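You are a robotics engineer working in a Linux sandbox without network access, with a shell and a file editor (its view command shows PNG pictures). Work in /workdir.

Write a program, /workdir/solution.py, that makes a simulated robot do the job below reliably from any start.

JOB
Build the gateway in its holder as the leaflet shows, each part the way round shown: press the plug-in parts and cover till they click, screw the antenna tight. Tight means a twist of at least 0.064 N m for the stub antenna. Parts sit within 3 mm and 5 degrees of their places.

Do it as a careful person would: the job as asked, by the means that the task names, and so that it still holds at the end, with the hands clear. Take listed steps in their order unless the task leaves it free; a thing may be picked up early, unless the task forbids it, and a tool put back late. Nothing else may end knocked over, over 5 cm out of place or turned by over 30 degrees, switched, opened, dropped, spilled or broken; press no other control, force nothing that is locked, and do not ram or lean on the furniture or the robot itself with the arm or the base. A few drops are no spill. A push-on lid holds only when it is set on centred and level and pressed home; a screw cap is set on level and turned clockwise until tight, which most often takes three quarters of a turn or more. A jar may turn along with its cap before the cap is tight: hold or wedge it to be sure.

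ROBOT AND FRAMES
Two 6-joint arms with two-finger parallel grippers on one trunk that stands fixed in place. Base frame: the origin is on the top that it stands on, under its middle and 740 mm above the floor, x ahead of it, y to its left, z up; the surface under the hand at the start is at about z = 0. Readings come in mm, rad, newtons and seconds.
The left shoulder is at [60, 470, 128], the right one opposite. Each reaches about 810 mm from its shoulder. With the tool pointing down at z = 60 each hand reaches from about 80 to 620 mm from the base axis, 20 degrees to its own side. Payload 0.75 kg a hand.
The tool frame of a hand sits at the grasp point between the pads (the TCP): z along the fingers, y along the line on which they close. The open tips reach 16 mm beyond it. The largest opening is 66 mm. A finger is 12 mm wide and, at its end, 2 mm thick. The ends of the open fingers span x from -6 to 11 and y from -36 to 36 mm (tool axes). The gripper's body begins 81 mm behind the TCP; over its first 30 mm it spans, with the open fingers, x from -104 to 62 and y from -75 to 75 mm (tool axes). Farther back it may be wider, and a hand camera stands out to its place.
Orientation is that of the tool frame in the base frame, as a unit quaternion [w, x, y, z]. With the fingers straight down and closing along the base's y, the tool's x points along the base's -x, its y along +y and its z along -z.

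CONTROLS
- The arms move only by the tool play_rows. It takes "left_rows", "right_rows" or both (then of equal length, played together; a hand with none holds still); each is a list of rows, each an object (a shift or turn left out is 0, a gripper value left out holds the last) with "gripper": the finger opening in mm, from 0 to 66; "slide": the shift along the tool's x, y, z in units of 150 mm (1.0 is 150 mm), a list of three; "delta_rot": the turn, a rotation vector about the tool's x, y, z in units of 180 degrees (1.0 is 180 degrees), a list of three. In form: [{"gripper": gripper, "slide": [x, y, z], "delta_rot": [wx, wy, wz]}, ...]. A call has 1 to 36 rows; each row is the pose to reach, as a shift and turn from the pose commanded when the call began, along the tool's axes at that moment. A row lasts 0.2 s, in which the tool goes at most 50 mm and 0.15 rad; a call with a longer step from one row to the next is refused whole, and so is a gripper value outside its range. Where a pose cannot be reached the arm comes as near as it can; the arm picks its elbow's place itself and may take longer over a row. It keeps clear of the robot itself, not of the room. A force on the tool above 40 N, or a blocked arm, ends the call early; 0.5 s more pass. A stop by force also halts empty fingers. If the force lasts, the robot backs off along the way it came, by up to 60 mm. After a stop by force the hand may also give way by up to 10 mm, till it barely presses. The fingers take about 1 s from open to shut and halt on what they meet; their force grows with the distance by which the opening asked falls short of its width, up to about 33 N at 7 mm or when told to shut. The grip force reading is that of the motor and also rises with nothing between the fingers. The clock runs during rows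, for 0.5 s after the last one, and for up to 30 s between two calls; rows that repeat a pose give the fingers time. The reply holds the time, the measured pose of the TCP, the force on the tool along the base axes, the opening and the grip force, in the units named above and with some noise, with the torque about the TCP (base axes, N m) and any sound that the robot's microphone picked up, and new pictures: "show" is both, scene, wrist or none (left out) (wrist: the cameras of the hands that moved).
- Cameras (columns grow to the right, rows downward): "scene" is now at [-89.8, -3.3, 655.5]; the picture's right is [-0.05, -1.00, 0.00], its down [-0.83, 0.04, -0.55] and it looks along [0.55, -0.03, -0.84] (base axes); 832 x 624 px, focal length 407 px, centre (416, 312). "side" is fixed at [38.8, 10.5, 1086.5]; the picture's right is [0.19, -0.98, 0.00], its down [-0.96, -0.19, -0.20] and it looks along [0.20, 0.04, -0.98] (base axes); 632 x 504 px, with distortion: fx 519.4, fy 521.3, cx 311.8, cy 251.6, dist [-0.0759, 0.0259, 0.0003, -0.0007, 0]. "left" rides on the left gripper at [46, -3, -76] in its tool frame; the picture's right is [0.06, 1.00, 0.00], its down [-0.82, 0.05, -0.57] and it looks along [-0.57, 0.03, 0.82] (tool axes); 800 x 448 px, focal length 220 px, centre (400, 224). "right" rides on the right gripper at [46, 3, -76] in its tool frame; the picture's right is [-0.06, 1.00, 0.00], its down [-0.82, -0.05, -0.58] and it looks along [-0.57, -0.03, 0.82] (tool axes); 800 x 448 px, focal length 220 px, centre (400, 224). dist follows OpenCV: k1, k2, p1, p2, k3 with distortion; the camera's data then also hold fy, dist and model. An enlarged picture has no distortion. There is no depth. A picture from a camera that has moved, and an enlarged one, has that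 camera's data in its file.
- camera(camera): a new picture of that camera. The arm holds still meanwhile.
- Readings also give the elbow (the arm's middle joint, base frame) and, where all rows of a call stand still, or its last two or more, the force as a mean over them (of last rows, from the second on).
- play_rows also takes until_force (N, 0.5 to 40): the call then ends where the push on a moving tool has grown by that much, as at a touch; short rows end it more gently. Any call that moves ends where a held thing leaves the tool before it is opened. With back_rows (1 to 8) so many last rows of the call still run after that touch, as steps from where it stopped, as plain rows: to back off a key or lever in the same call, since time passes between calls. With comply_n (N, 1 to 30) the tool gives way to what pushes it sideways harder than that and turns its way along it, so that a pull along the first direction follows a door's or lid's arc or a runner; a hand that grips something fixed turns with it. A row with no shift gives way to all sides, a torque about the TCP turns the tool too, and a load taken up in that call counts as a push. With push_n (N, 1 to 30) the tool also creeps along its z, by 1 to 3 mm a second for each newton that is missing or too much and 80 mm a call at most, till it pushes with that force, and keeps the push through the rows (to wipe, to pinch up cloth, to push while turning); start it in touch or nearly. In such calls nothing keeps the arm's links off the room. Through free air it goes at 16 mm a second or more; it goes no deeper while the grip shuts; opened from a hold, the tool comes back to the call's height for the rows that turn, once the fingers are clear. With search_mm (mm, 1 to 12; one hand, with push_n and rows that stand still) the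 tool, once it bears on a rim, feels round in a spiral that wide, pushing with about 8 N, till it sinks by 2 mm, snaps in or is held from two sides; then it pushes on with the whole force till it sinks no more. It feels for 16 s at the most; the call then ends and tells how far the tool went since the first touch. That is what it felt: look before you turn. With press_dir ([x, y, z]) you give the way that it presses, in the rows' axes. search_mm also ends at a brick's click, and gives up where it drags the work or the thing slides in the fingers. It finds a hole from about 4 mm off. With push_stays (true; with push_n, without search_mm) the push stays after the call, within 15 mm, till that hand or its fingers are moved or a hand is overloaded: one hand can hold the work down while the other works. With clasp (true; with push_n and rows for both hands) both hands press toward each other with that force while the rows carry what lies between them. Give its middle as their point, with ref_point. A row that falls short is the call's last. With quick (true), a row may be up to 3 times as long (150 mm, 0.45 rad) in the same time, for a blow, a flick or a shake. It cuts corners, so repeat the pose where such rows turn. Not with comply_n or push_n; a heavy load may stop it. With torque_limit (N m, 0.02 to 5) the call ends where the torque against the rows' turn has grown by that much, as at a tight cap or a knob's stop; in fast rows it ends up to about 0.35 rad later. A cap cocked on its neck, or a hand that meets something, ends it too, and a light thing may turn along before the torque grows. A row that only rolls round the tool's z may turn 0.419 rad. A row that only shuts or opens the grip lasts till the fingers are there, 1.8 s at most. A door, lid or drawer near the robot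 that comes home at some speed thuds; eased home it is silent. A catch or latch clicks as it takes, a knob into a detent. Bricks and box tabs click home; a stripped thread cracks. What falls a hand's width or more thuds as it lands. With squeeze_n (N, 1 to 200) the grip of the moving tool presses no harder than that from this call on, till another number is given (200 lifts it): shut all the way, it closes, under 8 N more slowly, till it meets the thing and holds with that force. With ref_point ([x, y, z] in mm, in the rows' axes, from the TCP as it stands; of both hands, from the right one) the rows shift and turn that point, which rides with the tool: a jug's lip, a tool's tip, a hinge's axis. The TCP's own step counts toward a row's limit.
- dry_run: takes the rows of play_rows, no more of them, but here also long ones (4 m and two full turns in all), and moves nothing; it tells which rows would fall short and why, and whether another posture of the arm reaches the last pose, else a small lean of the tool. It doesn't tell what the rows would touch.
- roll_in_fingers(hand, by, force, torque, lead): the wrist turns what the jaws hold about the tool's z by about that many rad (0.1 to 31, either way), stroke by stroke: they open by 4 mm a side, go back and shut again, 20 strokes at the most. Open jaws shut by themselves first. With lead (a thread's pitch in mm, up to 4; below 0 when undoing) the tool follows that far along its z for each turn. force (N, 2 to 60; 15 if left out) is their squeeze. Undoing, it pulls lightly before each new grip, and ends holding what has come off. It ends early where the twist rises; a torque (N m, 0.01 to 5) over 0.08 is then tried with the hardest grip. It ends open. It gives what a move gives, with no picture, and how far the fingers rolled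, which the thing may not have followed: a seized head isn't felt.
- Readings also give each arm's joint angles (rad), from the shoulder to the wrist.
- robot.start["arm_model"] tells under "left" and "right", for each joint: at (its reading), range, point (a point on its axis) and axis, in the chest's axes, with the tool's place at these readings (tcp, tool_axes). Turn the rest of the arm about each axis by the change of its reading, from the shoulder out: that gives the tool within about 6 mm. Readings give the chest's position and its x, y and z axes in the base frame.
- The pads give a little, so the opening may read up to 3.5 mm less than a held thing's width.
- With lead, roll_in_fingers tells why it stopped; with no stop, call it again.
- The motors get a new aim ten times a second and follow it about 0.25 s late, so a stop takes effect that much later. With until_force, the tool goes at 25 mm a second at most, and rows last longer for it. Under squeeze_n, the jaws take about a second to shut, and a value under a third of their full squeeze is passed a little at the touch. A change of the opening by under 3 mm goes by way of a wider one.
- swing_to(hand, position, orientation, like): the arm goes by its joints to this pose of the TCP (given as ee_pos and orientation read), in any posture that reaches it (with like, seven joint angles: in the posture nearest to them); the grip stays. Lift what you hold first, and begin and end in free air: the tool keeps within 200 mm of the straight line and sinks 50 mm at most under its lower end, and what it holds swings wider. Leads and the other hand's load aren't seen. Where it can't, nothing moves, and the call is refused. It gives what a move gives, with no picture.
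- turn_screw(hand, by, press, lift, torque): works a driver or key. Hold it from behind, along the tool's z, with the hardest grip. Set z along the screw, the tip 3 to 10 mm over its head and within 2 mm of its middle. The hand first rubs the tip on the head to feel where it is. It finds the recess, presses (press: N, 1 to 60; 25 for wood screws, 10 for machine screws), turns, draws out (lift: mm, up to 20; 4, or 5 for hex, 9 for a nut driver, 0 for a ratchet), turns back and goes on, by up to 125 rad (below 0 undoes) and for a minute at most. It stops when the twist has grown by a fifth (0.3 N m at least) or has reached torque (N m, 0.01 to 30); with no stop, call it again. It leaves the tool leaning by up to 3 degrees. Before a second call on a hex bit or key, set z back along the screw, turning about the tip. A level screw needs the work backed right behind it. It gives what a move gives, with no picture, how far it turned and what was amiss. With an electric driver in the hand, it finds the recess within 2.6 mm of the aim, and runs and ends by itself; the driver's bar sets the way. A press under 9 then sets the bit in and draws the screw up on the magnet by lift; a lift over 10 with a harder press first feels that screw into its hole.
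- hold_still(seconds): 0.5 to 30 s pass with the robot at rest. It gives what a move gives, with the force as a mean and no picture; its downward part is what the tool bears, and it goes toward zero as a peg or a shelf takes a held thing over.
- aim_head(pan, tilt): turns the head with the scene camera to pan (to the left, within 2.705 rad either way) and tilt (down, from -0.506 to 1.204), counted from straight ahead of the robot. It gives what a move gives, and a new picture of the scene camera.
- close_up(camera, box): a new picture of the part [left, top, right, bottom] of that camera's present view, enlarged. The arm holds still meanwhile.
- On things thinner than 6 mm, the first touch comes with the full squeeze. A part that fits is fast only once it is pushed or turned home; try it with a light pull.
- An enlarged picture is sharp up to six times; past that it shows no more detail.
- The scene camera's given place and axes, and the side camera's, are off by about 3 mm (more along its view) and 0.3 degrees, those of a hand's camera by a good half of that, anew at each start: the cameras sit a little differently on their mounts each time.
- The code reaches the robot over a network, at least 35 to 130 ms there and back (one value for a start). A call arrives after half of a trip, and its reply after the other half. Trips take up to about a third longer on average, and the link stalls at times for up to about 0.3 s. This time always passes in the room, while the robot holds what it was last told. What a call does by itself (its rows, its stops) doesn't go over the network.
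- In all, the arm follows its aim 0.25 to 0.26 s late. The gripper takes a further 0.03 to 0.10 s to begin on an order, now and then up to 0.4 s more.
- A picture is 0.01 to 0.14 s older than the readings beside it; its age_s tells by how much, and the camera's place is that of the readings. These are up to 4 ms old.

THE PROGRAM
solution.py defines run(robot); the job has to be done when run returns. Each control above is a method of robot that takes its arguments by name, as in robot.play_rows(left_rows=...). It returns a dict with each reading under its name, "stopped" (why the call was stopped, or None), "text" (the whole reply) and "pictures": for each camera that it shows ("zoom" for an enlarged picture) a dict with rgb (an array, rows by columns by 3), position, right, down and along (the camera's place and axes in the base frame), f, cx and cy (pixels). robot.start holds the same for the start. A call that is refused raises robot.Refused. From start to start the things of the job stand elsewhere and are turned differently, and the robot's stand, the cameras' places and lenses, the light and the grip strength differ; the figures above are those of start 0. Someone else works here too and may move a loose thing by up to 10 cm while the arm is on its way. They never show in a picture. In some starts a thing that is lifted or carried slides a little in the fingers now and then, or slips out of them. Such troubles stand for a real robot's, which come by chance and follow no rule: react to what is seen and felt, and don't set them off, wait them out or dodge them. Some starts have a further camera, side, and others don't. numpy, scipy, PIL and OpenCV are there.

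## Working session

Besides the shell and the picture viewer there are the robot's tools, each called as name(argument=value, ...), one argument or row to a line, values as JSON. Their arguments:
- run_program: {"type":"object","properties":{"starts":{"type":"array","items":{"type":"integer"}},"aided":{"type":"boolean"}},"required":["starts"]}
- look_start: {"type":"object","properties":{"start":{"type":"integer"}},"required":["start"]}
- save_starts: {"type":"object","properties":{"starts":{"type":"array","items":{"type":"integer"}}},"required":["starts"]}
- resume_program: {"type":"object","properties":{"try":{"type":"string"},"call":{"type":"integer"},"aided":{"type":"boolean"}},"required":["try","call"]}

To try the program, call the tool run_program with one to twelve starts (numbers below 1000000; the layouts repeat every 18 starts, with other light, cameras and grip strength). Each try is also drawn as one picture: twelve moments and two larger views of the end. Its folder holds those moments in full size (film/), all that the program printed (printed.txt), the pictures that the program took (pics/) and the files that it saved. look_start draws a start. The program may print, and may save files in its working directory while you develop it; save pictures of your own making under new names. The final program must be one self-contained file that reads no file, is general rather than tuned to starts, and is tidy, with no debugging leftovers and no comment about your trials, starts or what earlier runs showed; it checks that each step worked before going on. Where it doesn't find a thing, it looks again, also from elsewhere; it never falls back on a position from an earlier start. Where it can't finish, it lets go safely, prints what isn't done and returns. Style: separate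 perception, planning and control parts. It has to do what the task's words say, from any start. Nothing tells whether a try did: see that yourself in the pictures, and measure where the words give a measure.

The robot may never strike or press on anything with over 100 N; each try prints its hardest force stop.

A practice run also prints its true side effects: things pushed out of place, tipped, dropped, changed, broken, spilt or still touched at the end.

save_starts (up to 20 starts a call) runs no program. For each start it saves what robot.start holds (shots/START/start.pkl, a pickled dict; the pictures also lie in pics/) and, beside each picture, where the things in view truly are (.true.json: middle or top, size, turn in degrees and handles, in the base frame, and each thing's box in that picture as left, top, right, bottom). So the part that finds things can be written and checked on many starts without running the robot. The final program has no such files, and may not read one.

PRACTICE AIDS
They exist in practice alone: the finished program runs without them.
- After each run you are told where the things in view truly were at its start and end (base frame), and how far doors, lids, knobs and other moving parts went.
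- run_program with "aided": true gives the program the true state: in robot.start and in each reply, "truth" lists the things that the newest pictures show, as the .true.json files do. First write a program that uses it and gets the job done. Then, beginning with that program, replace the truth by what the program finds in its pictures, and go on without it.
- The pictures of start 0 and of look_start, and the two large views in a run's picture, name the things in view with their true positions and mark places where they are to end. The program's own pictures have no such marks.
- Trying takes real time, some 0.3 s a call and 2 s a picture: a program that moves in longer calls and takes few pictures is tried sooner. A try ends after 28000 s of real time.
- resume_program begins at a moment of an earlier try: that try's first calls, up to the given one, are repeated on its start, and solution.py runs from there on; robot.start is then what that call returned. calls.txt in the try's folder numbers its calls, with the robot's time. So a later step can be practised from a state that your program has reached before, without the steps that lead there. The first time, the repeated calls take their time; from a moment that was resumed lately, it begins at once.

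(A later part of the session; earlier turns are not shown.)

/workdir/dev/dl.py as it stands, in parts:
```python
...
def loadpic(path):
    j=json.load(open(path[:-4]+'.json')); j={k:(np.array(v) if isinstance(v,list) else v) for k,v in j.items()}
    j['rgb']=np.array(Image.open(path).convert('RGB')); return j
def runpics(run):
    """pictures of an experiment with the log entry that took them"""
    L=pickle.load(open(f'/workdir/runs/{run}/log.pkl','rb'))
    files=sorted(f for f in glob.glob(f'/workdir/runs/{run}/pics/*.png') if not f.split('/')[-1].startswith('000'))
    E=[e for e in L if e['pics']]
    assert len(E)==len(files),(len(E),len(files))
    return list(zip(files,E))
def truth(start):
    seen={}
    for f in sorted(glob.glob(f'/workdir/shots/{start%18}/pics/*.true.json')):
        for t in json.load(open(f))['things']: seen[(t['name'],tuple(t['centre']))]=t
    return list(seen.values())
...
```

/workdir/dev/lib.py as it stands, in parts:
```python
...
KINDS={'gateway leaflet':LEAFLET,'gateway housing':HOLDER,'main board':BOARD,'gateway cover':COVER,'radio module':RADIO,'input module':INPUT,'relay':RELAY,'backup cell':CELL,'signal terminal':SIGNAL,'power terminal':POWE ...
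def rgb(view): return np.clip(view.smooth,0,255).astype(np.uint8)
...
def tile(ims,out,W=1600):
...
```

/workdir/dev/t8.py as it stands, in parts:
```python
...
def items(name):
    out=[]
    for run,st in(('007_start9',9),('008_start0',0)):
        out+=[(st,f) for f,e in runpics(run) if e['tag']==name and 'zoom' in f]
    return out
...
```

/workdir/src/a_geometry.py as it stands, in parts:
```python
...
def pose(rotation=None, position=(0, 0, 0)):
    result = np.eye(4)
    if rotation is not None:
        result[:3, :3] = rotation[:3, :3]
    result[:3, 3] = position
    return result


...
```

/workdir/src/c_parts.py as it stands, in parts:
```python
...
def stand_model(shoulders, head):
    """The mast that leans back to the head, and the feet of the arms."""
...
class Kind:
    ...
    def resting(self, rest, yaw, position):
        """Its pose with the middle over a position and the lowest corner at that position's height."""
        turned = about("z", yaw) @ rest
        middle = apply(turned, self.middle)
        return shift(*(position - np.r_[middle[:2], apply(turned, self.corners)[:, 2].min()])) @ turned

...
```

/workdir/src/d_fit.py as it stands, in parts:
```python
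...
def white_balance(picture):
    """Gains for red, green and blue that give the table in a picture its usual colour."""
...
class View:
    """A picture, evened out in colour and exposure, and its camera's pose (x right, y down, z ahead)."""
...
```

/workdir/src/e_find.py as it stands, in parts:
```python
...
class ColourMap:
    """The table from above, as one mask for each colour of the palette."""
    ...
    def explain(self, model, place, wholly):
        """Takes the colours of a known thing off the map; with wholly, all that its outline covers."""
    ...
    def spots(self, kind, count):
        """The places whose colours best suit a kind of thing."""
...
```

```bash
cd /workdir && cat src/d_fit.py src/e_find.py
```

```text
# ======================================================================================
# Perception: pictures, and fitting models to them
# ======================================================================================


def tones(colours):
    """Two hue coordinates and a lightly weighted brightness, which change little with the light."""
    logs = np.log(np.asarray(colours, np.float32) + 14)
    red, green, blue = logs[..., 0], logs[..., 1], logs[..., 2]
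    return np.stack([red - green, (red + green) / 2 - blue, (red + green + blue) / 6], axis=-1)


def having_hue(pixels, colour, tolerance):
    close = np.linalg.norm((tones(pixels) - tones(colour))[:, :2], axis=1) < tolerance
    return pixels[close & (pixels.max(1) > 70)]


def white_balance(picture):
    """Gains for red, green and blue that give the table in a picture its usual colour."""
    pixels = np.asarray(picture["rgb"], np.float32)[::4, ::4].reshape(-1, 3)
    table = np.array(TABLE, float)
    for tolerance in (0.28, 0.18, 0.12):
        alike = having_hue(pixels, table, tolerance)
        if len(alike) > 200:
            table = np.median(alike, axis=0)
    return TABLE / table


class View:
    """A picture, evened out in colour and exposure, and its camera's pose (x right, y down, z ahead)."""

    def __init__(self, picture, balance=1.0, camera_pose=None):
        rgb = np.asarray(picture["rgb"], np.float32) * np.asarray(balance, np.float32)
        pixels = rgb[::6, ::6].reshape(-1, 3)
        levels = np.concatenate([having_hue(pixels, colour, 0.16).mean(1) / np.mean(colour) for colour in (TABLE, MAT)])
        exposure = np.median(levels) if len(levels) > 0.15 * len(pixels) else pixels.mean() / 105
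        self.smooth = cv2.GaussianBlur(rgb / np.float32(np.clip(exposure, 0.6, 1.6)), (0, 0), 0.9)
        self.focal, self.middle = float(picture["f"]), np.array([picture["cx"], picture["cy"]], float)
        self.size = np.array(rgb.shape[1::-1])
        axes = np.array([picture["right"], picture["down"], picture["along"]], float).T
        told = pose(Rotation.from_matrix(axes).as_matrix(), picture["position"])
        self.pose = told if camera_pose is None else camera_pose

    def pixels(self, local):
        return local[..., :2] / np.maximum(local[..., 2:], 1.0) * self.focal + self.middle

    def project(self, points):
        return self.pixels(apply(inverse(self.pose), points))

    def rays(self, pixels):
        """Directions in the camera's frame, one unit deep."""
        flat = (np.asarray(pixels, float) - self.middle) / self.focal
        return np.concatenate([flat, np.ones_like(flat[..., :1])], axis=-1)

    def on_level(self, pixels, z):
        """Where the rays through these pixels meet a level plane."""
        rays = self.rays(pixels) @ self.pose[:3, :3].T
        return self.pose[:3, 3] + rays * (z - self.pose[2, 3]) / np.minimum(rays[..., 2:], -1e-3)

    def shows(self, pixels, margin=0):
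        return np.all((pixels > margin) & (pixels < self.size - margin), axis=-1)

    def sample(self, pixels):
        grid = (pixels - 0.5).astype(np.float32)
        return cv2.remap(self.smooth, grid[..., 0], grid[..., 1], cv2.INTER_LINEAR, borderMode=cv2.BORDER_REPLICATE)


class Hits:
    """What the rays through some pixels meet first among things, given as (model, pose) pairs."""

    def __init__(self, view, things, pixels, up=UP):
        count = len(pixels)
        self.depth = np.full(count, np.inf)
        self.thing, self.solid = np.full(count, -1), np.full(count, -1)
        self.colour, self.normal = np.full((count, 3), np.nan), np.zeros((count, 3))
        rays = view.rays(pixels)
        for number, (model, place) in enumerate(things):
            local = inverse(view.pose) @ place
            eye = inverse(local)[:3, 3]
            directions = rays @ local[:3, :3]
            for index, solid in enumerate(model.solids):
                corners = apply(local, solid.corners)
                if corners[:, 2].max() < 1:
                    continue
                chosen = np.arange(count)
                if corners[:, 2].min() > 1:
                    outline = view.pixels(corners)
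                    low, high = outline.min(0), outline.max(0)
                    chosen = np.flatnonzero((pixels[:, 0] >= low[0]) & (pixels[:, 0] <= high[0])
                                            & (pixels[:, 1] >= low[1]) & (pixels[:, 1] <= high[1]))
                if not len(chosen):
                    continue
                slope = directions[chosen] @ solid.normals.T + 1e-12
                reach = (solid.offsets - solid.normals @ eye) / slope
                entries = np.where(slope < 0, reach, -np.inf)
                face, entry = entries.argmax(1), entries.max(1)
                hit = (entry < np.where(slope > 0, reach, np.inf).min(1)) & (entry > 0) & (entry < self.depth[chosen])
                chosen = chosen[hit]
                self.depth[chosen], self.thing[chosen], self.solid[chosen] = entry[hit], number, index
                self.normal[chosen] = solid.normals[face[hit]] @ place[:3, :3].T
                self.colour[chosen] = np.nan if solid.colour is None else solid.colour
        self.colour *= (0.68 + 0.32 * np.clip(self.normal @ up, 0, 1))[:, None]


class Edges:
    """Points on the edges of a model that a view should show, with the colours on their two sides."""

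    def __init__(self, view, model, place, others=(), spacing=7.0, up=UP):
        self.view = view
        local = inverse(view.pose) @ place
        ends = np.concatenate([solid.edges for solid in model.solids])
        owner = np.concatenate([np.full(len(solid.edges), i) for i, solid in enumerate(model.solids)])
        trust = np.array([solid.trust for solid in model.solids])[owner]
        flat = view.pixels(apply(local, ends))
        lengths = np.minimum(np.linalg.norm(flat[:, 1] - flat[:, 0], axis=1), 2000)
        counts = np.where((lengths > 1.2) & (trust > 0), np.ceil(lengths / spacing), 0).astype(int)
        edge = np.repeat(np.arange(len(ends)), counts)
        share = (np.arange(len(edge)) - np.repeat(np.cumsum(counts) - counts, counts) + 0.5) / counts[edge]
        points = ends[edge, 0] + share[:, None] * (ends[edge, 1] - ends[edge, 0])
        seen = apply(local, points)
        keep = view.shows(view.pixels(seen), 4) & (seen[:, 2] > 20)
        edge, points, seen = edge[keep], points[keep], seen[keep]
        across = unit(flat[edge, 1] - flat[edge, 0])[:, ::-1] * (1, -1)
        pixels, n = view.pixels(seen), len(edge)
        things = [(model, place)] + list(others)
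        hits = Hits(view, things, np.vstack([pixels - 0.05 * across, pixels + 0.05 * across,
                                             pixels - 1.8 * across, pixels + 1.8 * across]), up)
        depth, solid, thing = (a.reshape(4, n) for a in (hits.depth, hits.solid, hits.thing))
        colour, normal = hits.colour.reshape(4, n, 3), hits.normal.reshape(4, n, 3)
        own = (thing[:2] == 0) & (solid[:2] == owner[edge])
        visible = own.any(0) & (depth[:2].min(0) > seen[:, 2] - 0.4)
        visible &= ~((thing[2:] > 0) & (depth[2:] < seen[:, 2] - 1)).any(0)
        known = ~np.isnan(colour[..., 0])
        plain = np.nan_to_num(colour, nan=0.0)
        sharp = (np.abs(plain[0] - plain[1]).max(1) > 8) | (known[0] != known[1])
        contrast = np.linalg.norm(plain[3] - plain[2], axis=1)
        outline = known[2] != known[3]
        inside = own.all(0)
        creases = np.array([solid.creases for solid in model.solids])[owner[edge]]
        keep = visible & sharp & (outline | (contrast > 25)) & (creases | ~inside)
        keep &= ~inside | (np.sum(normal[0] * normal[1], axis=1) < 0.85)
        self.points, self.across, self.edge = points[keep], across[keep], edge[keep]
        self.sides = colour[2:, keep]
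        self.weight = (trust[edge] * np.minimum(lengths[edge] / counts[edge] / spacing, 1)
                       * np.where(inside, 0.3, 1.0))[keep]

    def search(self, place, reach):
        """Looks across each edge for the step in colour that suits it. Gives places and strengths."""
        pixels = self.view.project(apply(place, self.points))
        steps = np.arange(-reach - 3, reach + 4)
        lines = pixels[:, None] + steps[None, :, None] * self.across[:, None]
        along = 1.2 * self.across[:, None, ::-1] * (1, -1)
        profile = (self.view.sample(lines - along) + self.view.sample(lines + along)) / 2
        slope = profile[:, 3:-1] - profile[:, 1:-3]
        steepness = np.linalg.norm(slope, axis=2)
        left, middle, right = steepness[:, :-2], steepness[:, 1:-1], steepness[:, 2:]
        before, after = tones(profile[:, :-6]), tones(profile[:, 6:])
        first, second = tones(self.sides[0])[:, None], tones(self.sides[1])[:, None]
        expected = np.where(np.isnan(second), after, second) - np.where(np.isnan(first), before, first)
        suits = np.clip(np.sum(unit(expected) * unit(after - before), axis=2), 0, 1) ** 2
        likeness = np.exp(-np.nan_to_num(np.sum((before - first) ** 2, axis=2)) / 1.2
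                          - np.nan_to_num(np.sum((after - second) ** 2, axis=2)) / 1.2)
        strength = suits * likeness * middle ** 2 / (middle ** 2 + 14 ** 2)
        strength *= (middle >= left) & (middle > right) & self.view.shows(lines[:, 3:-3], 2)
        best = np.argmax(strength * np.exp(-0.5 * (steps[3:-3] / (reach + 1)) ** 2), axis=1)
        pick = np.arange(len(best)), best
        fraction = 0.5 * (left[pick] - right[pick]) / np.minimum(left[pick] - 2 * middle[pick] + right[pick], -1e-6)
        found = pixels + (steps[3:-3][best] + np.clip(fraction, -0.5, 0.5))[:, None] * self.across
        return found, strength[pick]

    def misfit(self, place, found):
        """How far each found edge lies from the model's (pixels), and its change with the pose."""
        view = self.view
        world = apply(place, self.points)
        local = apply(inverse(view.pose), world)
        gradient = np.c_[self.across, -np.sum(self.across * local[:, :2], axis=1) / local[:, 2]]
        gradient = (gradient * view.focal / local[:, 2:]) @ view.pose[:3, :3].T
        return (np.sum((found - view.pixels(local)) * self.across, axis=1),
                np.c_[gradient, np.cross(world - place[:3, 3], gradient)])


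def stiffness(millimetres, degrees, axes=np.eye(3)):
    """Weights that tie a fit to its prior pose, from the doubt along and about three axes."""
    doubt = np.r_[np.broadcast_to(millimetres, 3), np.radians(np.broadcast_to(degrees, 3))]
    frame = np.kron(np.eye(2), axes[:3, :3])
    return frame @ np.diag(doubt ** -2.0) @ frame.T


class Fit:
    """The pose at which a model's edges best match those in some views.

    score is the share of the model's visible edges that were found where they should be.
    """

    def __init__(self, model, sights, start, weights, reaches=(12, 7, 4, 3), prior=None, up=UP, spacing=7.0):
        self.pose, self.score, self.support, self.certainty = start, 0.0, 0.0, weights
        prior = start if prior is None else prior
        for reach in reaches:
            edges = [Edges(view, model, self.pose, others, spacing, up) for view, others in sights]
            edges = [e for e in edges if len(e.points) > 3]
            if not edges:
                self.score = 0.0
                return
            weight = np.concatenate([e.weight for e in edges])
            for _ in range(2):
                matches = [e.search(self.pose, reach) for e in edges]
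                strength = np.concatenate([match[1] for match in matches])
                for width in (1.0, 0.6, 0.35, 0.3):
                    parts = [e.misfit(self.pose, match[0]) for e, match in zip(edges, matches)]
                    misfit, change = (np.concatenate(part) for part in zip(*parts))
                    trust = 0.5 * weight * strength / (1 + (misfit / (width * (reach + 1))) ** 2) ** 2
                    self.certainty = change.T @ (change * trust[:, None]) + weights
                    pull = change.T @ (trust * misfit) + weights @ difference(prior, self.pose)
                    self.pose = nudged(self.pose, np.linalg.solve(self.certainty, pull))
            self.support = float(np.sum(weight * np.minimum(strength / 0.35, 1) * np.exp(-(misfit / 1.8) ** 2)))
            self.score = self.support / float(weight.sum())

    def doubt(self):
        """Standard errors of the position (mm) and of the turn (degrees), at their worst."""
        spread = np.linalg.inv(self.certainty)
        return (math.sqrt(np.linalg.eigvalsh(spread[:3, :3])[-1]),
                math.degrees(math.sqrt(np.linalg.eigvalsh(spread[3:, 3:])[-1])))


# ======================================================================================
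# Perception: finding things
# ======================================================================================

TOP_SHADES, SIDE_SHADES = (0.7, 0.9, 1.15), (0.35, 0.55, 0.85)
PALETTE = {TABLE: (0.6, 0.8, 1.0, 1.2), MAT: (0.6, 0.8, 1.0, 1.2), BLACK: (0.7, 1.2), SLATE: (0.85, 1.15),
           LIGHT: (0.7, 0.9, 1.2), BLUE: (0.9, 1.15), GREEN: (0.5, 0.75, 1.1), YELLOW: (0.45, 0.7, 1.05),
           ORANGE: (0.45, 0.7, 1.05), PURPLE: (0.6, 1.0)}


def mismatch(picture_tones, colour, shades):
    """Squared distance of each pixel's tone from the nearest shade of a colour."""
    return np.min([np.sum((picture_tones - tone) ** 2, axis=-1) for tone in tones(np.outer(shades, colour))], axis=0)


def nearest_colour(colours):
    picture_tones = tones(colours)
    return np.argmin([mismatch(picture_tones, colour, shades) for colour, shades in PALETTE.items()], axis=0)


class ColourMap:
    """The table from above, as one mask for each colour of the palette."""

    CELL, CORNER, CELLS = 2.0, np.array([-90.0, -640.0]), (430, 620)

    def __init__(self, views):
        cells = np.moveaxis(np.indices(self.CELLS), 0, -1)
        self.points = np.dstack([self.CORNER + cells * self.CELL, np.full(self.CELLS, 10.0)])
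        self.view = views[0]
        colours = np.full(self.points.shape, TABLE, np.float32)
        for view in views:
            pixels = view.project(self.points)
            shown = view.shows(pixels, 1)
            colours[shown] = view.sample(pixels)[shown]
        labels = nearest_colour(colours)
        self.masks = {colour: labels == number for number, colour in enumerate(PALETTE)}
        self.bare = self.masks[TABLE].copy()

    def explain(self, model, place, wholly):
        """Takes the colours of a known thing off the map; with wholly, all that its outline covers."""
        hits = Hits(self.view, [(model, place)], self.view.project(self.points[::2, ::2]).reshape(-1, 2))
        labels = np.where(hits.thing == 0, nearest_colour(np.nan_to_num(hits.colour)), -1)
        labels = np.kron(labels.reshape(self.points[::2, ::2].shape[:2]), np.ones((2, 2), int))
        for number, colour in enumerate(PALETTE):
            own = labels >= 0 if wholly or colour in (BLACK, SLATE, LIGHT) else labels == number
            self.masks[colour] &= cv2.dilate(own.astype(np.uint8), np.ones((7, 7), np.uint8)) == 0

    def spots(self, kind, count):
        """The places whose colours best suit a kind of thing."""
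        spread = max(kind.size[:2].max(), 0.7 * kind.size[2]) / self.CELL / 2.4
        score = np.ones(self.CELLS, np.float32)
        for colour, area in kind.areas.items():
            mask = self.masks[colour].astype(np.float32)
            near, around = (cv2.GaussianBlur(mask, (0, 0), s) * 2 * math.pi * (s * self.CELL) ** 2 / area
                            for s in (spread, 2.5 * spread))
            score *= near / (near + 0.5) / (1 + (around / 4) ** 2)
        spots = []
        for _ in range(count):
            cell = np.unravel_index(score.argmax(), score.shape)
            if score[cell] < 0.15 ** len(kind.areas):
                break
            spots.append(np.r_[self.points[cell][:2], 3.0])
            cv2.circle(score, (int(cell[1]), int(cell[0])), int(2.2 * spread), 0, -1)
        return spots

    def is_bare(self, spot, radius):
        return self.bare[np.linalg.norm(self.points[..., :2] - spot[:2], axis=-1) < radius].mean() > 0.97


class Patch:
    """A coarse cut-out of a view, in which a model is slid about to where its colours fit best."""

    HALF, LIMIT = 22, 0.12

    def __init__(self, view, centre, span, leeway, others):
        self.view, self.centre = view, view.project(centre)
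        scale = view.focal / max(apply(inverse(view.pose), centre)[2], 30.0)
        self.step = 0.56 * span * scale / self.HALF
        self.leeway = int(leeway * scale / self.step) + 1
        pixels = self.grid(self.HALF + self.leeway)
        blur = 0.25 * self.step * np.array([(-1, -1), (-1, 1), (1, -1), (1, 1)])
        self.tones = tones(np.mean([view.sample(pixels + offset) for offset in blur], axis=0))
        hidden = Hits(view, others, pixels.reshape(-1, 2)).thing.reshape(pixels.shape[:2]) >= 0
        self.usable = view.shows(pixels) & ~hidden
        self.ground = np.minimum(*(mismatch(self.tones, colour, PALETTE[colour]) for colour in (TABLE, MAT)))
        self.gains = {}

    def grid(self, half):
        steps = np.arange(-half, half + 1) * self.step
        return self.centre + np.stack(np.meshgrid(steps, steps), axis=-1)

    def gain(self, colour, on_top):
        """How much better than the bare ground a colour explains each pixel, from -1 to 1."""
        if (colour, on_top) not in self.gains:
            own = mismatch(self.tones, colour, TOP_SHADES if on_top else SIDE_SHADES)
            gain = np.exp(-own / self.LIMIT) - np.exp(-self.ground / self.LIMIT * 2)
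            self.gains[colour, on_top] = (gain * self.usable).astype(np.float32)
        return self.gains[colour, on_top]

    def scores(self, model, place):
        """The summed gain of a model for every shift, and the number of cells that it covers."""
        pixels = self.grid(self.HALF)
        hits = Hits(self.view, [(model, place)], pixels.reshape(-1, 2))
        colours = list({solid.colour for solid in model.solids} - {None})
        numbers = np.array([colours.index(s.colour) if s.colour else -1 for s in model.solids] + [-1])[hits.solid]
        total = np.zeros((2 * self.leeway + 1,) * 2, np.float32)
        for (number, colour), on_top in itertools.product(enumerate(colours), (True, False)):
            mask = (numbers == number) & ((hits.normal[:, 2] > 0.6) == on_top)
            if mask.any():
                mask = mask.reshape(pixels.shape[:2]).astype(np.float32)
                total += cv2.matchTemplate(self.gain(colour, on_top), mask, cv2.TM_CCORR)
        return total, max(int(np.sum(numbers >= 0)), 1)

    def slide(self, kind, place):
        """The gain at the best level shift of a thing, and its pose there."""
        total, _ = self.scores(kind.model, place)
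        row, column = np.unravel_index(total.argmax(), total.shape)
        middle = apply(place, kind.middle)
        pixel = self.view.project(middle) + (np.array([column, row]) - self.leeway) * self.step
        return float(total[row, column]), shift(*(self.view.on_level(pixel, middle[2]) - middle)) @ place


class Sighting:
    """A fitted pose of a thing, and how well both its edges and its colours agree with the view."""

    def __init__(self, view, kind, start, others, height_doubt, tilt_doubt):
        weights = stiffness((20, 20, height_doubt), (tilt_doubt, tilt_doubt, 15))
        scale = view.focal / np.linalg.norm(apply(start, kind.middle) - view.pose[:3, 3])
        reach = int(np.clip(0.07 * kind.span * scale, 4, 18))
        fit = Fit(kind.model, [(view, others)], start, weights, (reach, (reach + 5) // 2, 4, 3),
                  spacing=float(np.clip(kind.span * scale / 45, 2.5, 7)))
        patch = Patch(view, apply(fit.pose, kind.middle), kind.span, 0, others)
        total, cells = patch.scores(kind.model, fit.pose)
        self.pose, self.edges, self.fill = fit.pose, fit.score, float(total.max()) / cells
        self.gain = float(total.max()) * (patch.step * np.linalg.norm(apply(fit.pose, kind.middle) - view.pose[:3, 3])
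                                          / view.focal) ** 2
        self.merit = self.edges * max(self.gain, 0.0)


def resting_poses(kind, spot):
    """Every way in which a thing may lie at a spot, in steps of a turn fine enough to start a fit."""
    places = []
    for rest in kind.rests:
        axis_stands = kind.period == 0 and rest[2, 2] > 0.9 or kind is CELL and abs(rest[2, 0]) > 0.9
        period = 1 if axis_stands else kind.period if rest[2, 2] > 0.9 else 360
        places += [kind.resting(rest, yaw, spot) for yaw in np.arange(0, period, 15 if kind.small else 10)]
    return places


def recognise(view, kind, guesses, leeway, others=(), height_doubt=3.0, tries=4):
    """The best sighting of a thing, starting from some guessed poses that may be leeway mm off."""
    patch = Patch(view, apply(guesses[0], kind.middle), kind.span, leeway, others)
    ranked = sorted((patch.slide(kind, guess) for guess in guesses), key=lambda entry: -entry[0])
    starts = []
    for _, place in ranked:
        if len(starts) < tries and all(apart(place, start)[1] > 20 for start in starts):
            starts.append(place)
    tilt_doubt = 10.0 if kind.small else 1.5
    return max((Sighting(view, kind, start, others, height_doubt, tilt_doubt) for start in starts),
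               key=lambda sighting: sighting.merit)
```

```bash
cd /workdir && cat dev/lib.py dev/dl.py dev/explib.py dev/e6.py
```

```text
import sys; sys.path.insert(0,'/workdir/dev')
from dl import *
import time
for f in sorted(glob.glob('/workdir/src/*.py')): exec(compile(open(f).read(),f,'exec'))
KINDS={'gateway leaflet':LEAFLET,'gateway housing':HOLDER,'main board':BOARD,'gateway cover':COVER,'radio module':RADIO,'input module':INPUT,'relay':RELAY,'backup cell':CELL,'signal terminal':SIGNAL,'power terminal':POWER,'stub antenna':ANTENNA}
def rgb(view): return np.clip(view.smooth,0,255).astype(np.uint8)
def overlay(view,m,T,others=(),scale=1,crop=False,spacing=3,im=None,text=None):
    e=Edges(view,m,T,others,spacing); im=rgb(view) if im is None else im
    if scale!=1: im=cv2.resize(im,None,fx=scale,fy=scale,interpolation=cv2.INTER_CUBIC)
    if len(e.points)==0: return im
    u=view.project(apply(T,e.points)); f,s=e.search(T,3); r,_=e.misfit(T,f)
    for a,ss,rr in zip(u,s,r):
        cv2.circle(im,tuple(np.round((a*scale-.5)*16).astype(int)),8,(0,255,255) if ss>.15 and abs(rr)<1.5 else (255,0,255),-1,cv2.LINE_AA,4)
    if crop:
        lo=np.maximum((u.min(0)-15)*scale,0).astype(int); hi=((u.max(0)+15)*scale).astype(int); im=im[lo[1]:hi[1],lo[0]:hi[0]].copy()
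    if text: cv2.putText(im,text,(2,11),0,.4,(255,255,255),1,cv2.LINE_AA)
    return im
def tile(ims,out,W=1600):
    rows=[];cur=[];w=0
    for im in ims:
        if w+im.shape[1]>W and cur: rows.append(cur);cur=[];w=0
        cur.append(im); w+=im.shape[1]
    rows.append(cur); H=sum(max(i.shape[0] for i in r) for r in rows)
    S=np.zeros((H,max(sum(i.shape[1] for i in r) for r in rows),3),np.uint8); y=0
    for r in rows:
        x=0
        for im in r: S[y:y+im.shape[0],x:x+im.shape[1]]=im; x+=im.shape[1]
        y+=max(i.shape[0] for i in r)
    Image.fromarray(S).save(out)
import numpy as np, json, pickle, glob, cv2
from PIL import Image
from explib import *
def loadpic(path):
    j=json.load(open(path[:-4]+'.json')); j={k:(np.array(v) if isinstance(v,list) else v) for k,v in j.items()}
    j['rgb']=np.array(Image.open(path).convert('RGB')); return j
def runpics(run):
    """pictures of an experiment with the log entry that took them"""
    L=pickle.load(open(f'/workdir/runs/{run}/log.pkl','rb'))
    files=sorted(f for f in glob.glob(f'/workdir/runs/{run}/pics/*.png') if not f.split('/')[-1].startswith('000'))
    E=[e for e in L if e['pics']]
    assert len(E)==len(files),(len(E),len(files))
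    return list(zip(files,E))
def truth(start):
    seen={}
    for f in sorted(glob.glob(f'/workdir/shots/{start%18}/pics/*.true.json')):
        for t in json.load(open(f))['things']: seen[(t['name'],tuple(t['centre']))]=t
    return list(seen.values())
def Tof(R,p):
    T=np.eye(4); T[:3,:3]=R; T[:3,3]=p; return T
def ortho(c,T,x0,x1,y0,y1,z,s,grid=10):
    xs=np.arange(x0,x1,1/s); ys=np.arange(y1,y0,-1/s); X_,Y_=np.meshgrid(xs,ys)
    P=np.stack([X_,Y_,X_*0+z],-1)@T[:3,:3].T+T[:3,3]-c['position']
    d=P@c['along']; u=c['cx']+c['f']*(P@c['right'])/d-.5; v=c['cy']+c['f']*(P@c['down'])/d-.5
    im=cv2.remap(c['rgb'],u.astype('f4'),v.astype('f4'),cv2.INTER_CUBIC)
    if grid:
        ov=im.copy()
        for x in np.arange(np.ceil(x0/grid)*grid,x1,grid):
            i=int(round((x-x0)*s)); cv2.line(ov,(i,0),(i,im.shape[0]),(255,255,0),1); cv2.putText(im,'%g'%x,(i+2,12),0,.4,(255,255,255))
        for y in np.arange(np.ceil(y0/grid)*grid,y1,grid):
            i=int(round((y1-y)*s)); cv2.line(ov,(0,i),(im.shape[1],i),(255,255,0),1); cv2.putText(im,'%g'%y,(2,i-2),0,.4,(255,255,255))
        im=cv2.addWeighted(im,.72,ov,.28,0)
    return im
import numpy as np, pickle, time, math
from scipy.spatial.transform import Rotation as Rot
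from PIL import Image
np.set_printoptions(precision=2,suppress=True,linewidth=200)
def quat2R(q): return Rot.from_quat([q[1],q[2],q[3],q[0]]).as_matrix()
def R2quat(R):
    q=Rot.from_matrix(R).as_quat(); return [float(q[3]),float(q[0]),float(q[1]),float(q[2])]
def proj(c,p):
    d=np.array(p,float)-c['position']
    return np.array([c['cx']+c['f']*d@c['right']/(d@c['along']), c['cy']+c['f']*d@c['down']/(d@c['along'])])
def Rz(a): return Rot.from_euler('z',a,degrees=True).as_matrix()
def Ry(a): return Rot.from_euler('y',a,degrees=True).as_matrix()
def Rx(a): return Rot.from_euler('x',a,degrees=True).as_matrix()
Rd=np.diag([-1.,1,-1])
class X:
    def __init__(s,robot):
        s.robot=robot; s.r=robot.start; s.log=[]
        s.cmd={h:(np.array(s.r[h+'_ee_pos']),quat2R(s.r[h+'_orientation'])) for h in('left','right')}
        s.n=0
    def rec(s,r,tag=''):
        s.n+=1
        if 'left_ee_pos' in r: s.r=r
        s.log.append(dict(n=s.n,tag=tag,cmd=dict(s.cmd),r={k:v for k,v in s.r.items() if k!='pictures'},pics={c:{k:v for k,v in p.items() if k!='rgb'} for c,p in r.get('pictures',{}).items()}))
        return r
    def save(s): pickle.dump(s.log,open('log.pkl','wb'))
    def pose(s,h): return np.array(s.r[h+'_ee_pos']),quat2R(s.r[h+'_orientation'])
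    def swing(s,h,p,R):
        r=s.robot.swing_to(hand=h,position=[float(v) for v in p],orientation=R2quat(R)); s.cmd[h]=(np.array(p,float),R); return s.rec(r,'swing')
    def move(s,h,p=None,R=None,grip=None,step=30,rstep=0.14,hold=0,tag='',**kw):
        p0,R0=s.cmd[h]; p=p0 if p is None else np.array(p,float); R=R0 if R is None else R
        d=R0.T@(p-p0); w=Rot.from_matrix(R0.T@R).as_rotvec()
        n=max(1,int(math.ceil(np.linalg.norm(d)/step)),int(math.ceil(np.linalg.norm(w)/rstep)))
        rows=[]
        for i in list(range(1,n+1))+[n]*hold:
            row=dict(slide=(d*i/n/150).tolist(),delta_rot=(w*i/n/np.pi).tolist())
            if grip is not None: row['gripper']=float(grip)
            rows.append(row)
        r=s.robot.play_rows(**{h+'_rows':rows},**kw); s.cmd[h]=(p,R)
        if r['stopped']: print('STOP',r['stopped'])
        return s.rec(r,tag)
    def cam(s,c,tag=''): return s.rec(s.robot.camera(camera=c),tag)['pictures'][c]
    def zoom(s,c,box,tag=''): return s.rec(s.robot.close_up(camera=c,box=[int(round(b)) for b in box]),tag)['pictures']['zoom']
    def show(s,h,tag=''):
        p,R=s.pose(h); pc,Rc=s.cmd[h]
        print(tag,'t',s.r['time_s'],'pos',p,'err',p-pc,'rot',np.degrees(Rot.from_matrix(R@Rc.T).as_rotvec()),'F',s.r[h+'_wrist_force'],'gap',s.r[h+'_finger_gap'],s.r[h+'_finger_force'])
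    def truth(s,name,r=None): return [t for t in (r or s.robot.start)['truth'] if t['name']==name]
class Kin:
    J=[0,1,3,4,5,6]
    def __init__(s,start,h):
        m=start['arm_model'][h]; o=np.array(start['chest position'],float)
        s.at=np.array(m['at'])[s.J]; s.lim=np.array(m['range'])[s.J]
        s.pt=np.array(m['point'])[s.J]+o; s.ax=np.array(m['axis'])[s.J]; s.ax/=np.linalg.norm(s.ax,axis=1)[:,None]
        s.p0=np.array(m['tcp'])+o; s.R0=Rot.from_matrix(np.array(m['tool_axes']).T).as_matrix()
    def fk(s,q,jac=False):
        R=np.eye(3); t=np.zeros(3); A=[];P=[]
        Rs=Rot.from_rotvec(s.ax*(q-s.at)[:,None]).as_matrix()
        for i in range(6):
            A.append(R@s.ax[i]); P.append(R@s.pt[i]+t)
            t=t+R@(s.pt[i]-Rs[i]@s.pt[i]); R=R@Rs[i]
        p=R@s.p0+t; Rt=R@s.R0
        if not jac: return p,Rt
        A=np.array(A); return p,Rt,np.vstack([np.cross(A,p-np.array(P)).T,A.T])
    def ik(s,p,R,q):
        q=np.array(q,float)
        W=np.diag([1,1,1,150,150,150.])
        for _ in range(60):
            pc,Rc,J=s.fk(q,True); e=W@np.r_[p-pc,Rot.from_matrix(R@Rc.T).as_rotvec()]
            if np.abs(e).max()<1e-3: break
            J=W@J; d=np.linalg.solve(J.T@J+4*np.eye(6),J.T@e); q+=d*min(1,0.5/np.abs(d).max())
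        return q,np.abs(e).max()
class X2(X):
    def __init__(s,robot):
        X.__init__(s,robot); s.K={h:Kin(robot.start,h) for h in('left','right')}
    def q(s,h): return np.array(s.r[h+'_joint angles'])[Kin.J]
    def solve(s,h,p,R):
        k=s.K[h]; sg=1 if h=='right' else -1
        az=np.arctan2(p[1]+sg*470,p[0]-60)*sg
        best=None
        for q6 in (-2,0,2):
            q,e=k.ik(p,R,[az,0.2,1.5,0,1.4,q6]); q[5]=(q[5]+np.pi)%(2*np.pi)-np.pi
            if e<0.1 and (q>k.lim[:,0]).all() and (q<k.lim[:,1]).all(): return q
        return None
    def play(s,h,poses,grip=None,tag='',**kw):
        while poses:
            ch,poses=poses[:36],poses[36:]
            p0,R0=s.cmd[h]; rows=[]
            for p,R in ch:
                row=dict(slide=(R0.T@(p-p0)/150).tolist(),delta_rot=(Rot.from_matrix(R0.T@R).as_rotvec()/np.pi).tolist())
                if grip is not None: row['gripper']=float(grip)
                rows.append(row)
            r=s.robot.play_rows(**{h+'_rows':rows},**kw); s.cmd[h]=ch[-1]
            if r['stopped']: print('STOP',r['stopped'])
            s.rec(r,tag)
        return r
    def goto(s,h,p,R,grip=None,quick=True):
        k=s.K[h]; q1=s.solve(h,np.array(p,float),R)
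        if q1 is None: print('no ik',p); return None
        p0,R0=s.cmd[h]
        q0,_=k.ik(p0,R0,s.q(h))
        n=1
        while True:
            P=[(p0,R0)]
            for i in range(1,n+1):
                f=i/n; pp,RR=k.fk(q0+(q1-q0)*f); pp[2]=max(pp[2],p0[2]+(p[2]-p0[2])*f); P.append((pp,RR))
            if all(np.linalg.norm(a[0]-b[0])<(60 if quick else 45) and Rot.from_matrix(a[1].T@b[1]).magnitude()<(0.4 if quick else 0.14) for a,b in zip(P,P[1:])): break
            n+=1
        return s.play(h,P[1:]+[P[-1]],grip,**(dict(quick=True) if quick else {}))
def run(robot):
    x=X2(robot); t0=time.time()
    x.goto('left',[250,480,300],Rd); x.goto('right',[280,-520,300],Rd)
    c=x.cam('scene','full')
    for t in robot.start['truth']:
        if t['name'] in('kitting mat','gateway leaflet'): continue
        p=np.array(t['centre'],float); u=proj(c,p+np.random.normal(0,3,3)); s=c['f']/((p-c['position'])@c['along'])
        half=max(52,0.75*np.linalg.norm(t['size'])*s); a,b=half*4/3,half
        u=np.clip(u,[a,b],[832-a,624-b]); x.zoom('scene',[u[0]-a,u[1]-b,u[0]+a,u[1]+b],t['name']+'@%d,%d'%tuple(p[:2]))
    x.save(); print(time.time()-t0)
```

View /workdir/start0/pics/000_scene.png

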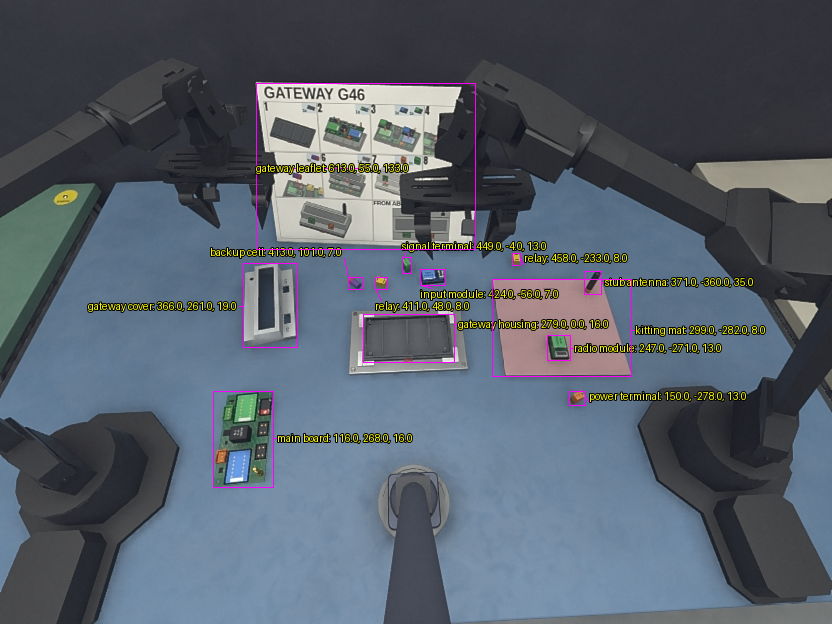

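```bash
cd /workdir && ls runs/011_start0 runs/011_start0/pics; cat runs/011_start0/printed.txt | head -60; python3 -c "
import json;print(json.dumps(json.load(open('shots/0/pics/000_scene.true.json')))[:3500])"; python3 -c "
import pickle;s=pickle.load(open('shots/0/start.pkl','rb'));print({k:v for k,v in s.items() if k not in('pictures','text','truth')})"
```

```text
runs/011_start0:
calls.txt
film
film.png
log.pkl
pics
printed.txt
solution.py

runs/011_start0/pics:
000_left.json
000_left.png
000_right.json
000_right.png
000_scene.json
000_scene.png
000_side.json
000_side.png
004_scene.json
004_scene.png
005_zoom.json
005_zoom.png
006_zoom.json
006_zoom.png
007_zoom.json
007_zoom.png
008_zoom.json
008_zoom.png
009_zoom.json
009_zoom.png
010_zoom.json
010_zoom.png
011_zoom.json
011_zoom.png
012_zoom.json
012_zoom.png
013_zoom.json
013_zoom.png
014_zoom.json
014_zoom.png
015_zoom.json
015_zoom.png
22.987370252609253
{"time_s": 0.0, "things": [{"name": "main board", "centre": [116.0, 268.0, 16.0], "size": [147.0, 77.0, 32.0], "yaw": -177.0, "tilt": 0, "foot_top_z": [0.0, 32.0], "box": [213, 391, 273, 487]}, {"name": "radio module", "centre": [247.0, -271.0, 13.0], "size": [46.0, 32.0, 14.0], "yaw": 177.0, "tilt": 0, "foot_top_z": [6.0, 20.0], "box": [547, 335, 570, 360]}, {"name": "input module", "centre": [424.0, -56.0, 7.0], "size": [46.0, 32.0, 14.0], "yaw": -85.0, "tilt": 0, "foot_top_z": [0.0, 14.0], "box": [420, 269, 445, 285]}, {"name": "relay", "centre": [458.0, -233.0, 8.0], "size": [20.0, 13.0, 16.0], "yaw": 176.0, "tilt": 0, "foot_top_z": [0.0, 16.0], "box": [512, 253, 520, 265]}, {"name": "relay", "centre": [411.0, 48.0, 8.0], "size": [20.0, 13.0, 16.0], "yaw": 66.0, "tilt": 0, "foot_top_z": [0.0, 16.0], "box": [375, 277, 387, 289]}, {"name": "backup cell", "centre":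 [413.0, 101.0, 7.0], "size": [25.0, 14.0, 14.0], "yaw": 47.0, "tilt": 0, "foot_top_z": [0.0, 14.0], "box": [348, 277, 362, 289]}, {"name": "gateway cover", "centre": [366.0, 261.0, 19.0], "size": [160.0, 90.0, 38.0], "yaw": 9.0, "tilt": 0, "foot_top_z": [0.0, 38.0], "box": [243, 263, 297, 347]}, {"name": "signal terminal", "centre": [449.0, -4.0, 13.0], "size": [20.0, 11.0, 25.0], "yaw": -156.0, "tilt": 0, "foot_top_z": [0.0, 25.0], "box": [402, 257, 411, 273]}, {"name": "power terminal", "centre": [150.0, -278.0, 13.0], "size": [15.0, 11.0, 25.0], "yaw": 110.0, "tilt": 0, "foot_top_z": [0.0, 25.0], "box": [569, 391, 585, 405]}, {"name": "stub antenna", "centre": [371.0, -360.0, 35.0], "size": [12.0, 12.0, 58.0], "yaw": -92.0, "tilt": 0, "foot_top_z": [6.0, 64.0], "box": [584, 271, 601, 294]}, {"name": "gateway housing", "centre": [279.0, 0.0, 16.0], "size": [160.0, 92.0, 16.0], "yaw": -90.0, "tilt": 0, "foot_top_z": [8.0, 24.0], "box": [363, 314, 454, 362]}, {"name": "gateway leaflet", "centre": [613.0, 55.0, 133.0], "size": [420.0, 193.0, 265.0], "yaw": -96.0, "tilt": 0, "foot_top_z": [0.0, 265.0], "box": [256, 83, 475, 249]}, {"name": "kitting mat", "centre": [299.0, -282.0, 8.0], "size": [220.0, 210.0, 15.0], "yaw": -92.0, "tilt": 0, "foot_top_z": [0.0, 15.0], "box": [492, 279, 631, 376]}]}
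{'stopped': None, 'time_s': 0.0, 'left_ee_pos': [386.4, 245.7, 214.1], 'left_orientation': [-0.009, 0.002, 1.0, 0.006], 'left_wrist_force': [-0.1, -0.4, 0.9], 'left_torque': [0.02, 0.02, 0.04], 'left_finger_gap': 65.9, 'left_finger_force': 0.1, 'left_joint angles': [0.602, 0.138, 0.0, 1.443, 0.0, 1.581, 0.597], 'left_elbow': [142.9, 413.3, 417.0], 'right_ee_pos': [276.7, -77.3, 258.2], 'right_orientation': [-0.006, -0.004, 1.0, -0.01], 'right_wrist_force': [0.2, -0.9, 0.1], 'right_torque': [0.01, 0.0, -0.03], 'right_finger_gap': 65.9, 'right_finger_force': 0.1, 'right_joint angles': [1.066, 0.36, 0.0, 0.974, 0.002, 1.829, 1.058], 'right_elbow': [137.9, -329.0, 388.1], 'chest position': [-0.2, -0.0, 128.1], 'chest axes': [[1.0, -0.0002, 0.0], [0.0002, 1.0, 0.0], [0.0, 0.0, 1.0]], 'head pan, tilt': [-0.047, 0.99], 'arm_model': {'left': {'at': [0.60179, 0.13806, 0.0, 1.44356, 0.00052, 1.58162, 0.5976], 'range': [[-3.05433, 3.05433], [-1.81514, 1.22173], [0.0, 0.0], [0.03491, 3.10669], [-3.05433, 3.05433], [-1.8326, 2.19911], [-3.05433, 3.05433]], 'point': [[60.0, 470.0, -48.0], [60.0, 470.0, 0.0], [60.0, 470.0, 0.0], [142.7, 413.2, 289.0], [307.5, 300.0, 286.8], [389.9, 243.4, 285.7], [388.0, 244.6, 181.0]], 'axis': [[0.0, 0.0, -1.0], [0.5662, 0.8243, 0.0], [0.0, 0.0, 0.0], [0.5662, 0.8243, 0.0], [-0.8242, 0.5661, 0.0109], [0.5662, 0.8243, -0.0006], [0.0183, -0.0119, 0.9998]], 'slides': [False, False, False, False, False, False, False], 'tcp': [386.4, 245.8, 86.0], 'tool_axes': [[-0.9998, 0.0033, 0.0175], [0.0035, 0.9999, 0.0118], [-0.0175, 0.0119, -0.9998]]}, 'right': {'at': [1.06605, 0.36024, 0.0, 0.97477, 0.0014, 1.82911, 1.05767], 'range': [[-3.05433, 3.05433], [-1.81514, 1.22173], [0.0, 0.0], [0.03491, 3.10669], [-3.05433, 3.05433], [-1.8326, 2.19911], [-3.05433, 3.05433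]], 'point': [[60.0, -470.0, -48.0], [60.0, -470.0, 0.0], [60.0, -470.0, 0.0], [138.1, -328.7, 259.8], [232.1, -158.4, 306.5], [279.1, -73.3, 329.9], [277.9, -75.3, 225.2]], 'axis': [[0.0, 0.0, 1.0], [-0.8753, 0.4836, 0.0], [0.0, 0.0, 0.0], [-0.8753, 0.4836, 0.0], [0.4702, 0.8511, 0.2336], [-0.8755, 0.4833, 0.0013], [-0.012, -0.019, -0.9997]], 'slides': [False, False, False, False, False, False, False], 'tcp': [276.8, -77.1, 130.2], 'tool_axes': [[-0.9999, -0.0077, 0.0113], [-0.008, 0.9998, -0.0189], [-0.0112, -0.019, -0.9998]]}}}
```

```bash
cd /workdir && cat > dev/f1.py <<'EOF'
from lib import *
import sys
starts=[int(a) for a in sys.argv[1:]] or range(9)
ims=[]
for s in starts:
    run=glob.glob(f'/workdir/runs/01[12]_start{s}')[0].split('/')[-1]
    P=runpics(run); full=loadpic(P[0][0]); bal=white_balance(full); V=View(full,bal)
    t0=time.time(); cm=ColourMap([V]); 
    tr=truth(s)
    out=[]
    order=[LEAFLET,HOLDER,BOARD,COVER,INPUT,RADIO,RELAY,CELL,SIGNAL,POWER,ANTENNA]
    st=pickle.load(open(f'/workdir/shots/{s}/start.pkl','rb'))
    stand=stand_model([(60,470,128),(60,-470,128)],V.pose[:3,3])
    cm.explain(stand,np.eye(4),True)
    for k in order:
        tt=[t for t in tr if KINDS.get(t['name']) is k]
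        sp=cm.spots(k,6)
        for t in tt:
            d=[np.linalg.norm(p[:2]-t['centre'][:2]) for p in sp]
            i=int(np.argmin(d)) if d else -1
            out.append('%s #%d %.0f'%(k.name.split()[-1][:4] if k not in(INPUT,RADIO,SIGNAL,POWER) else k.name[:4],i,d[i] if d else -1))
        for t in tt:
            c=np.array(t['centre'],float); c[2]=t['foot_top_z'][0] if k is not HOLDER else 0
            T=k.resting(np.eye(4),t['yaw'],c)
            cm.explain(k.bulk,T,not k.small)
    print(s,'%.1fs'%(time.time()-t0),' | '.join(out))
EOF
cd dev && python3 f1.py
```

```text
0 1.5s leaf #0 161 | hold #5 104 | boar #0 12 | cove #2 59 | inpu #-1 -1 | radi #0 3 | rela #1 4 | rela #0 5 | cell #0 9 | sign #0 7 | powe #-1 -1 | ante #0 25
1 1.5s leaf #0 112 | hold #1 115 | boar #0 13 | cove #2 60 | inpu #0 26 | radi #-1 -1 | rela #5 6 | rela #0 4 | cell #0 7 | sign #0 7 | powe #-1 -1 | ante #0 23
2 1.5s leaf #0 185 | hold #1 118 | boar #0 8 | cove #1 49 | inpu #0 17 | radi #0 6 | rela #0 2 | rela #1 4 | cell #0 4 | sign #1 7 | powe #0 9 | ante #1 31
3 1.6s leaf #0 110 | hold #4 102 | boar #0 21 | cove #0 635 | inpu #-1 -1 | radi #0 2 | rela #2 5 | rela #0 6 | cell #0 4 | sign #2 5 | powe #-1 -1 | ante #0 30
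4 1.5s leaf #2 153 | hold #3 90 | boar #0 21 | cove #1 54 | inpu #0 17 | radi #-1 -1 | rela #0 369 | rela #0 3 | cell #0 1 | sign #-1 -1 | powe #0 2 | ante #0 19
5 1.5s leaf #1 148 | hold #3 85 | boar #0 21 | cove #2 29 | inpu #-1 -1 | radi #0 10 | rela #0 1 | rela #1 1 | cell #0 5 | sign #-1 -1 | powe #0 8 | ante #0 20
6 1.5s leaf #0 161 | hold #2 78 | boar #0 7 | cove #1 504 | inpu #0 3 | radi #-1 -1 | rela #1 4 | rela #0 9 | cell #3 9 | sign #0 9 | powe #-1 -1 | ante #3 2
7 1.5s leaf #0 135 | hold #1 112 | boar #0 17 | cove #2 68 | inpu #-1 -1 | radi #0 405 | rela #1 3 | rela #0 5 | cell #0 3 | sign #0 6 | powe #1 5 | ante #3 350
8 1.5s leaf #0 113 | hold #3 124 | boar #0 10 | cove #1 51 | inpu #-1 -1 | radi #-1 -1 | rela #0 4 | rela #0 178 | cell #0 6 | sign #0 9 | powe #0 7 | ante #5 13
```

```bash
cd /workdir/dev && cat > f2.py <<'EOF'
from lib import *
import sys
ims=[]
for s in [int(a) for a in sys.argv[1:]]:
    run=glob.glob(f'/workdir/runs/01[12]_start{s}')[0].split('/')[-1]
    P=runpics(run); full=loadpic(P[0][0]); bal=white_balance(full); V=View(full,bal)
    cm=ColourMap([V]); im=np.zeros(cm.CELLS+(3,),np.uint8)
    for c,m in cm.masks.items(): im[m]=c
    ims+= [rgb(V), cv2.resize(im[::-1,::-1],None,fx=1.4,fy=1.4,interpolation=cv2.INTER_NEAREST)]
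tile(ims,'/workdir/view/a.png',1750)
EOF
python3 f2.py 0 7
```

```text
(no output)
```

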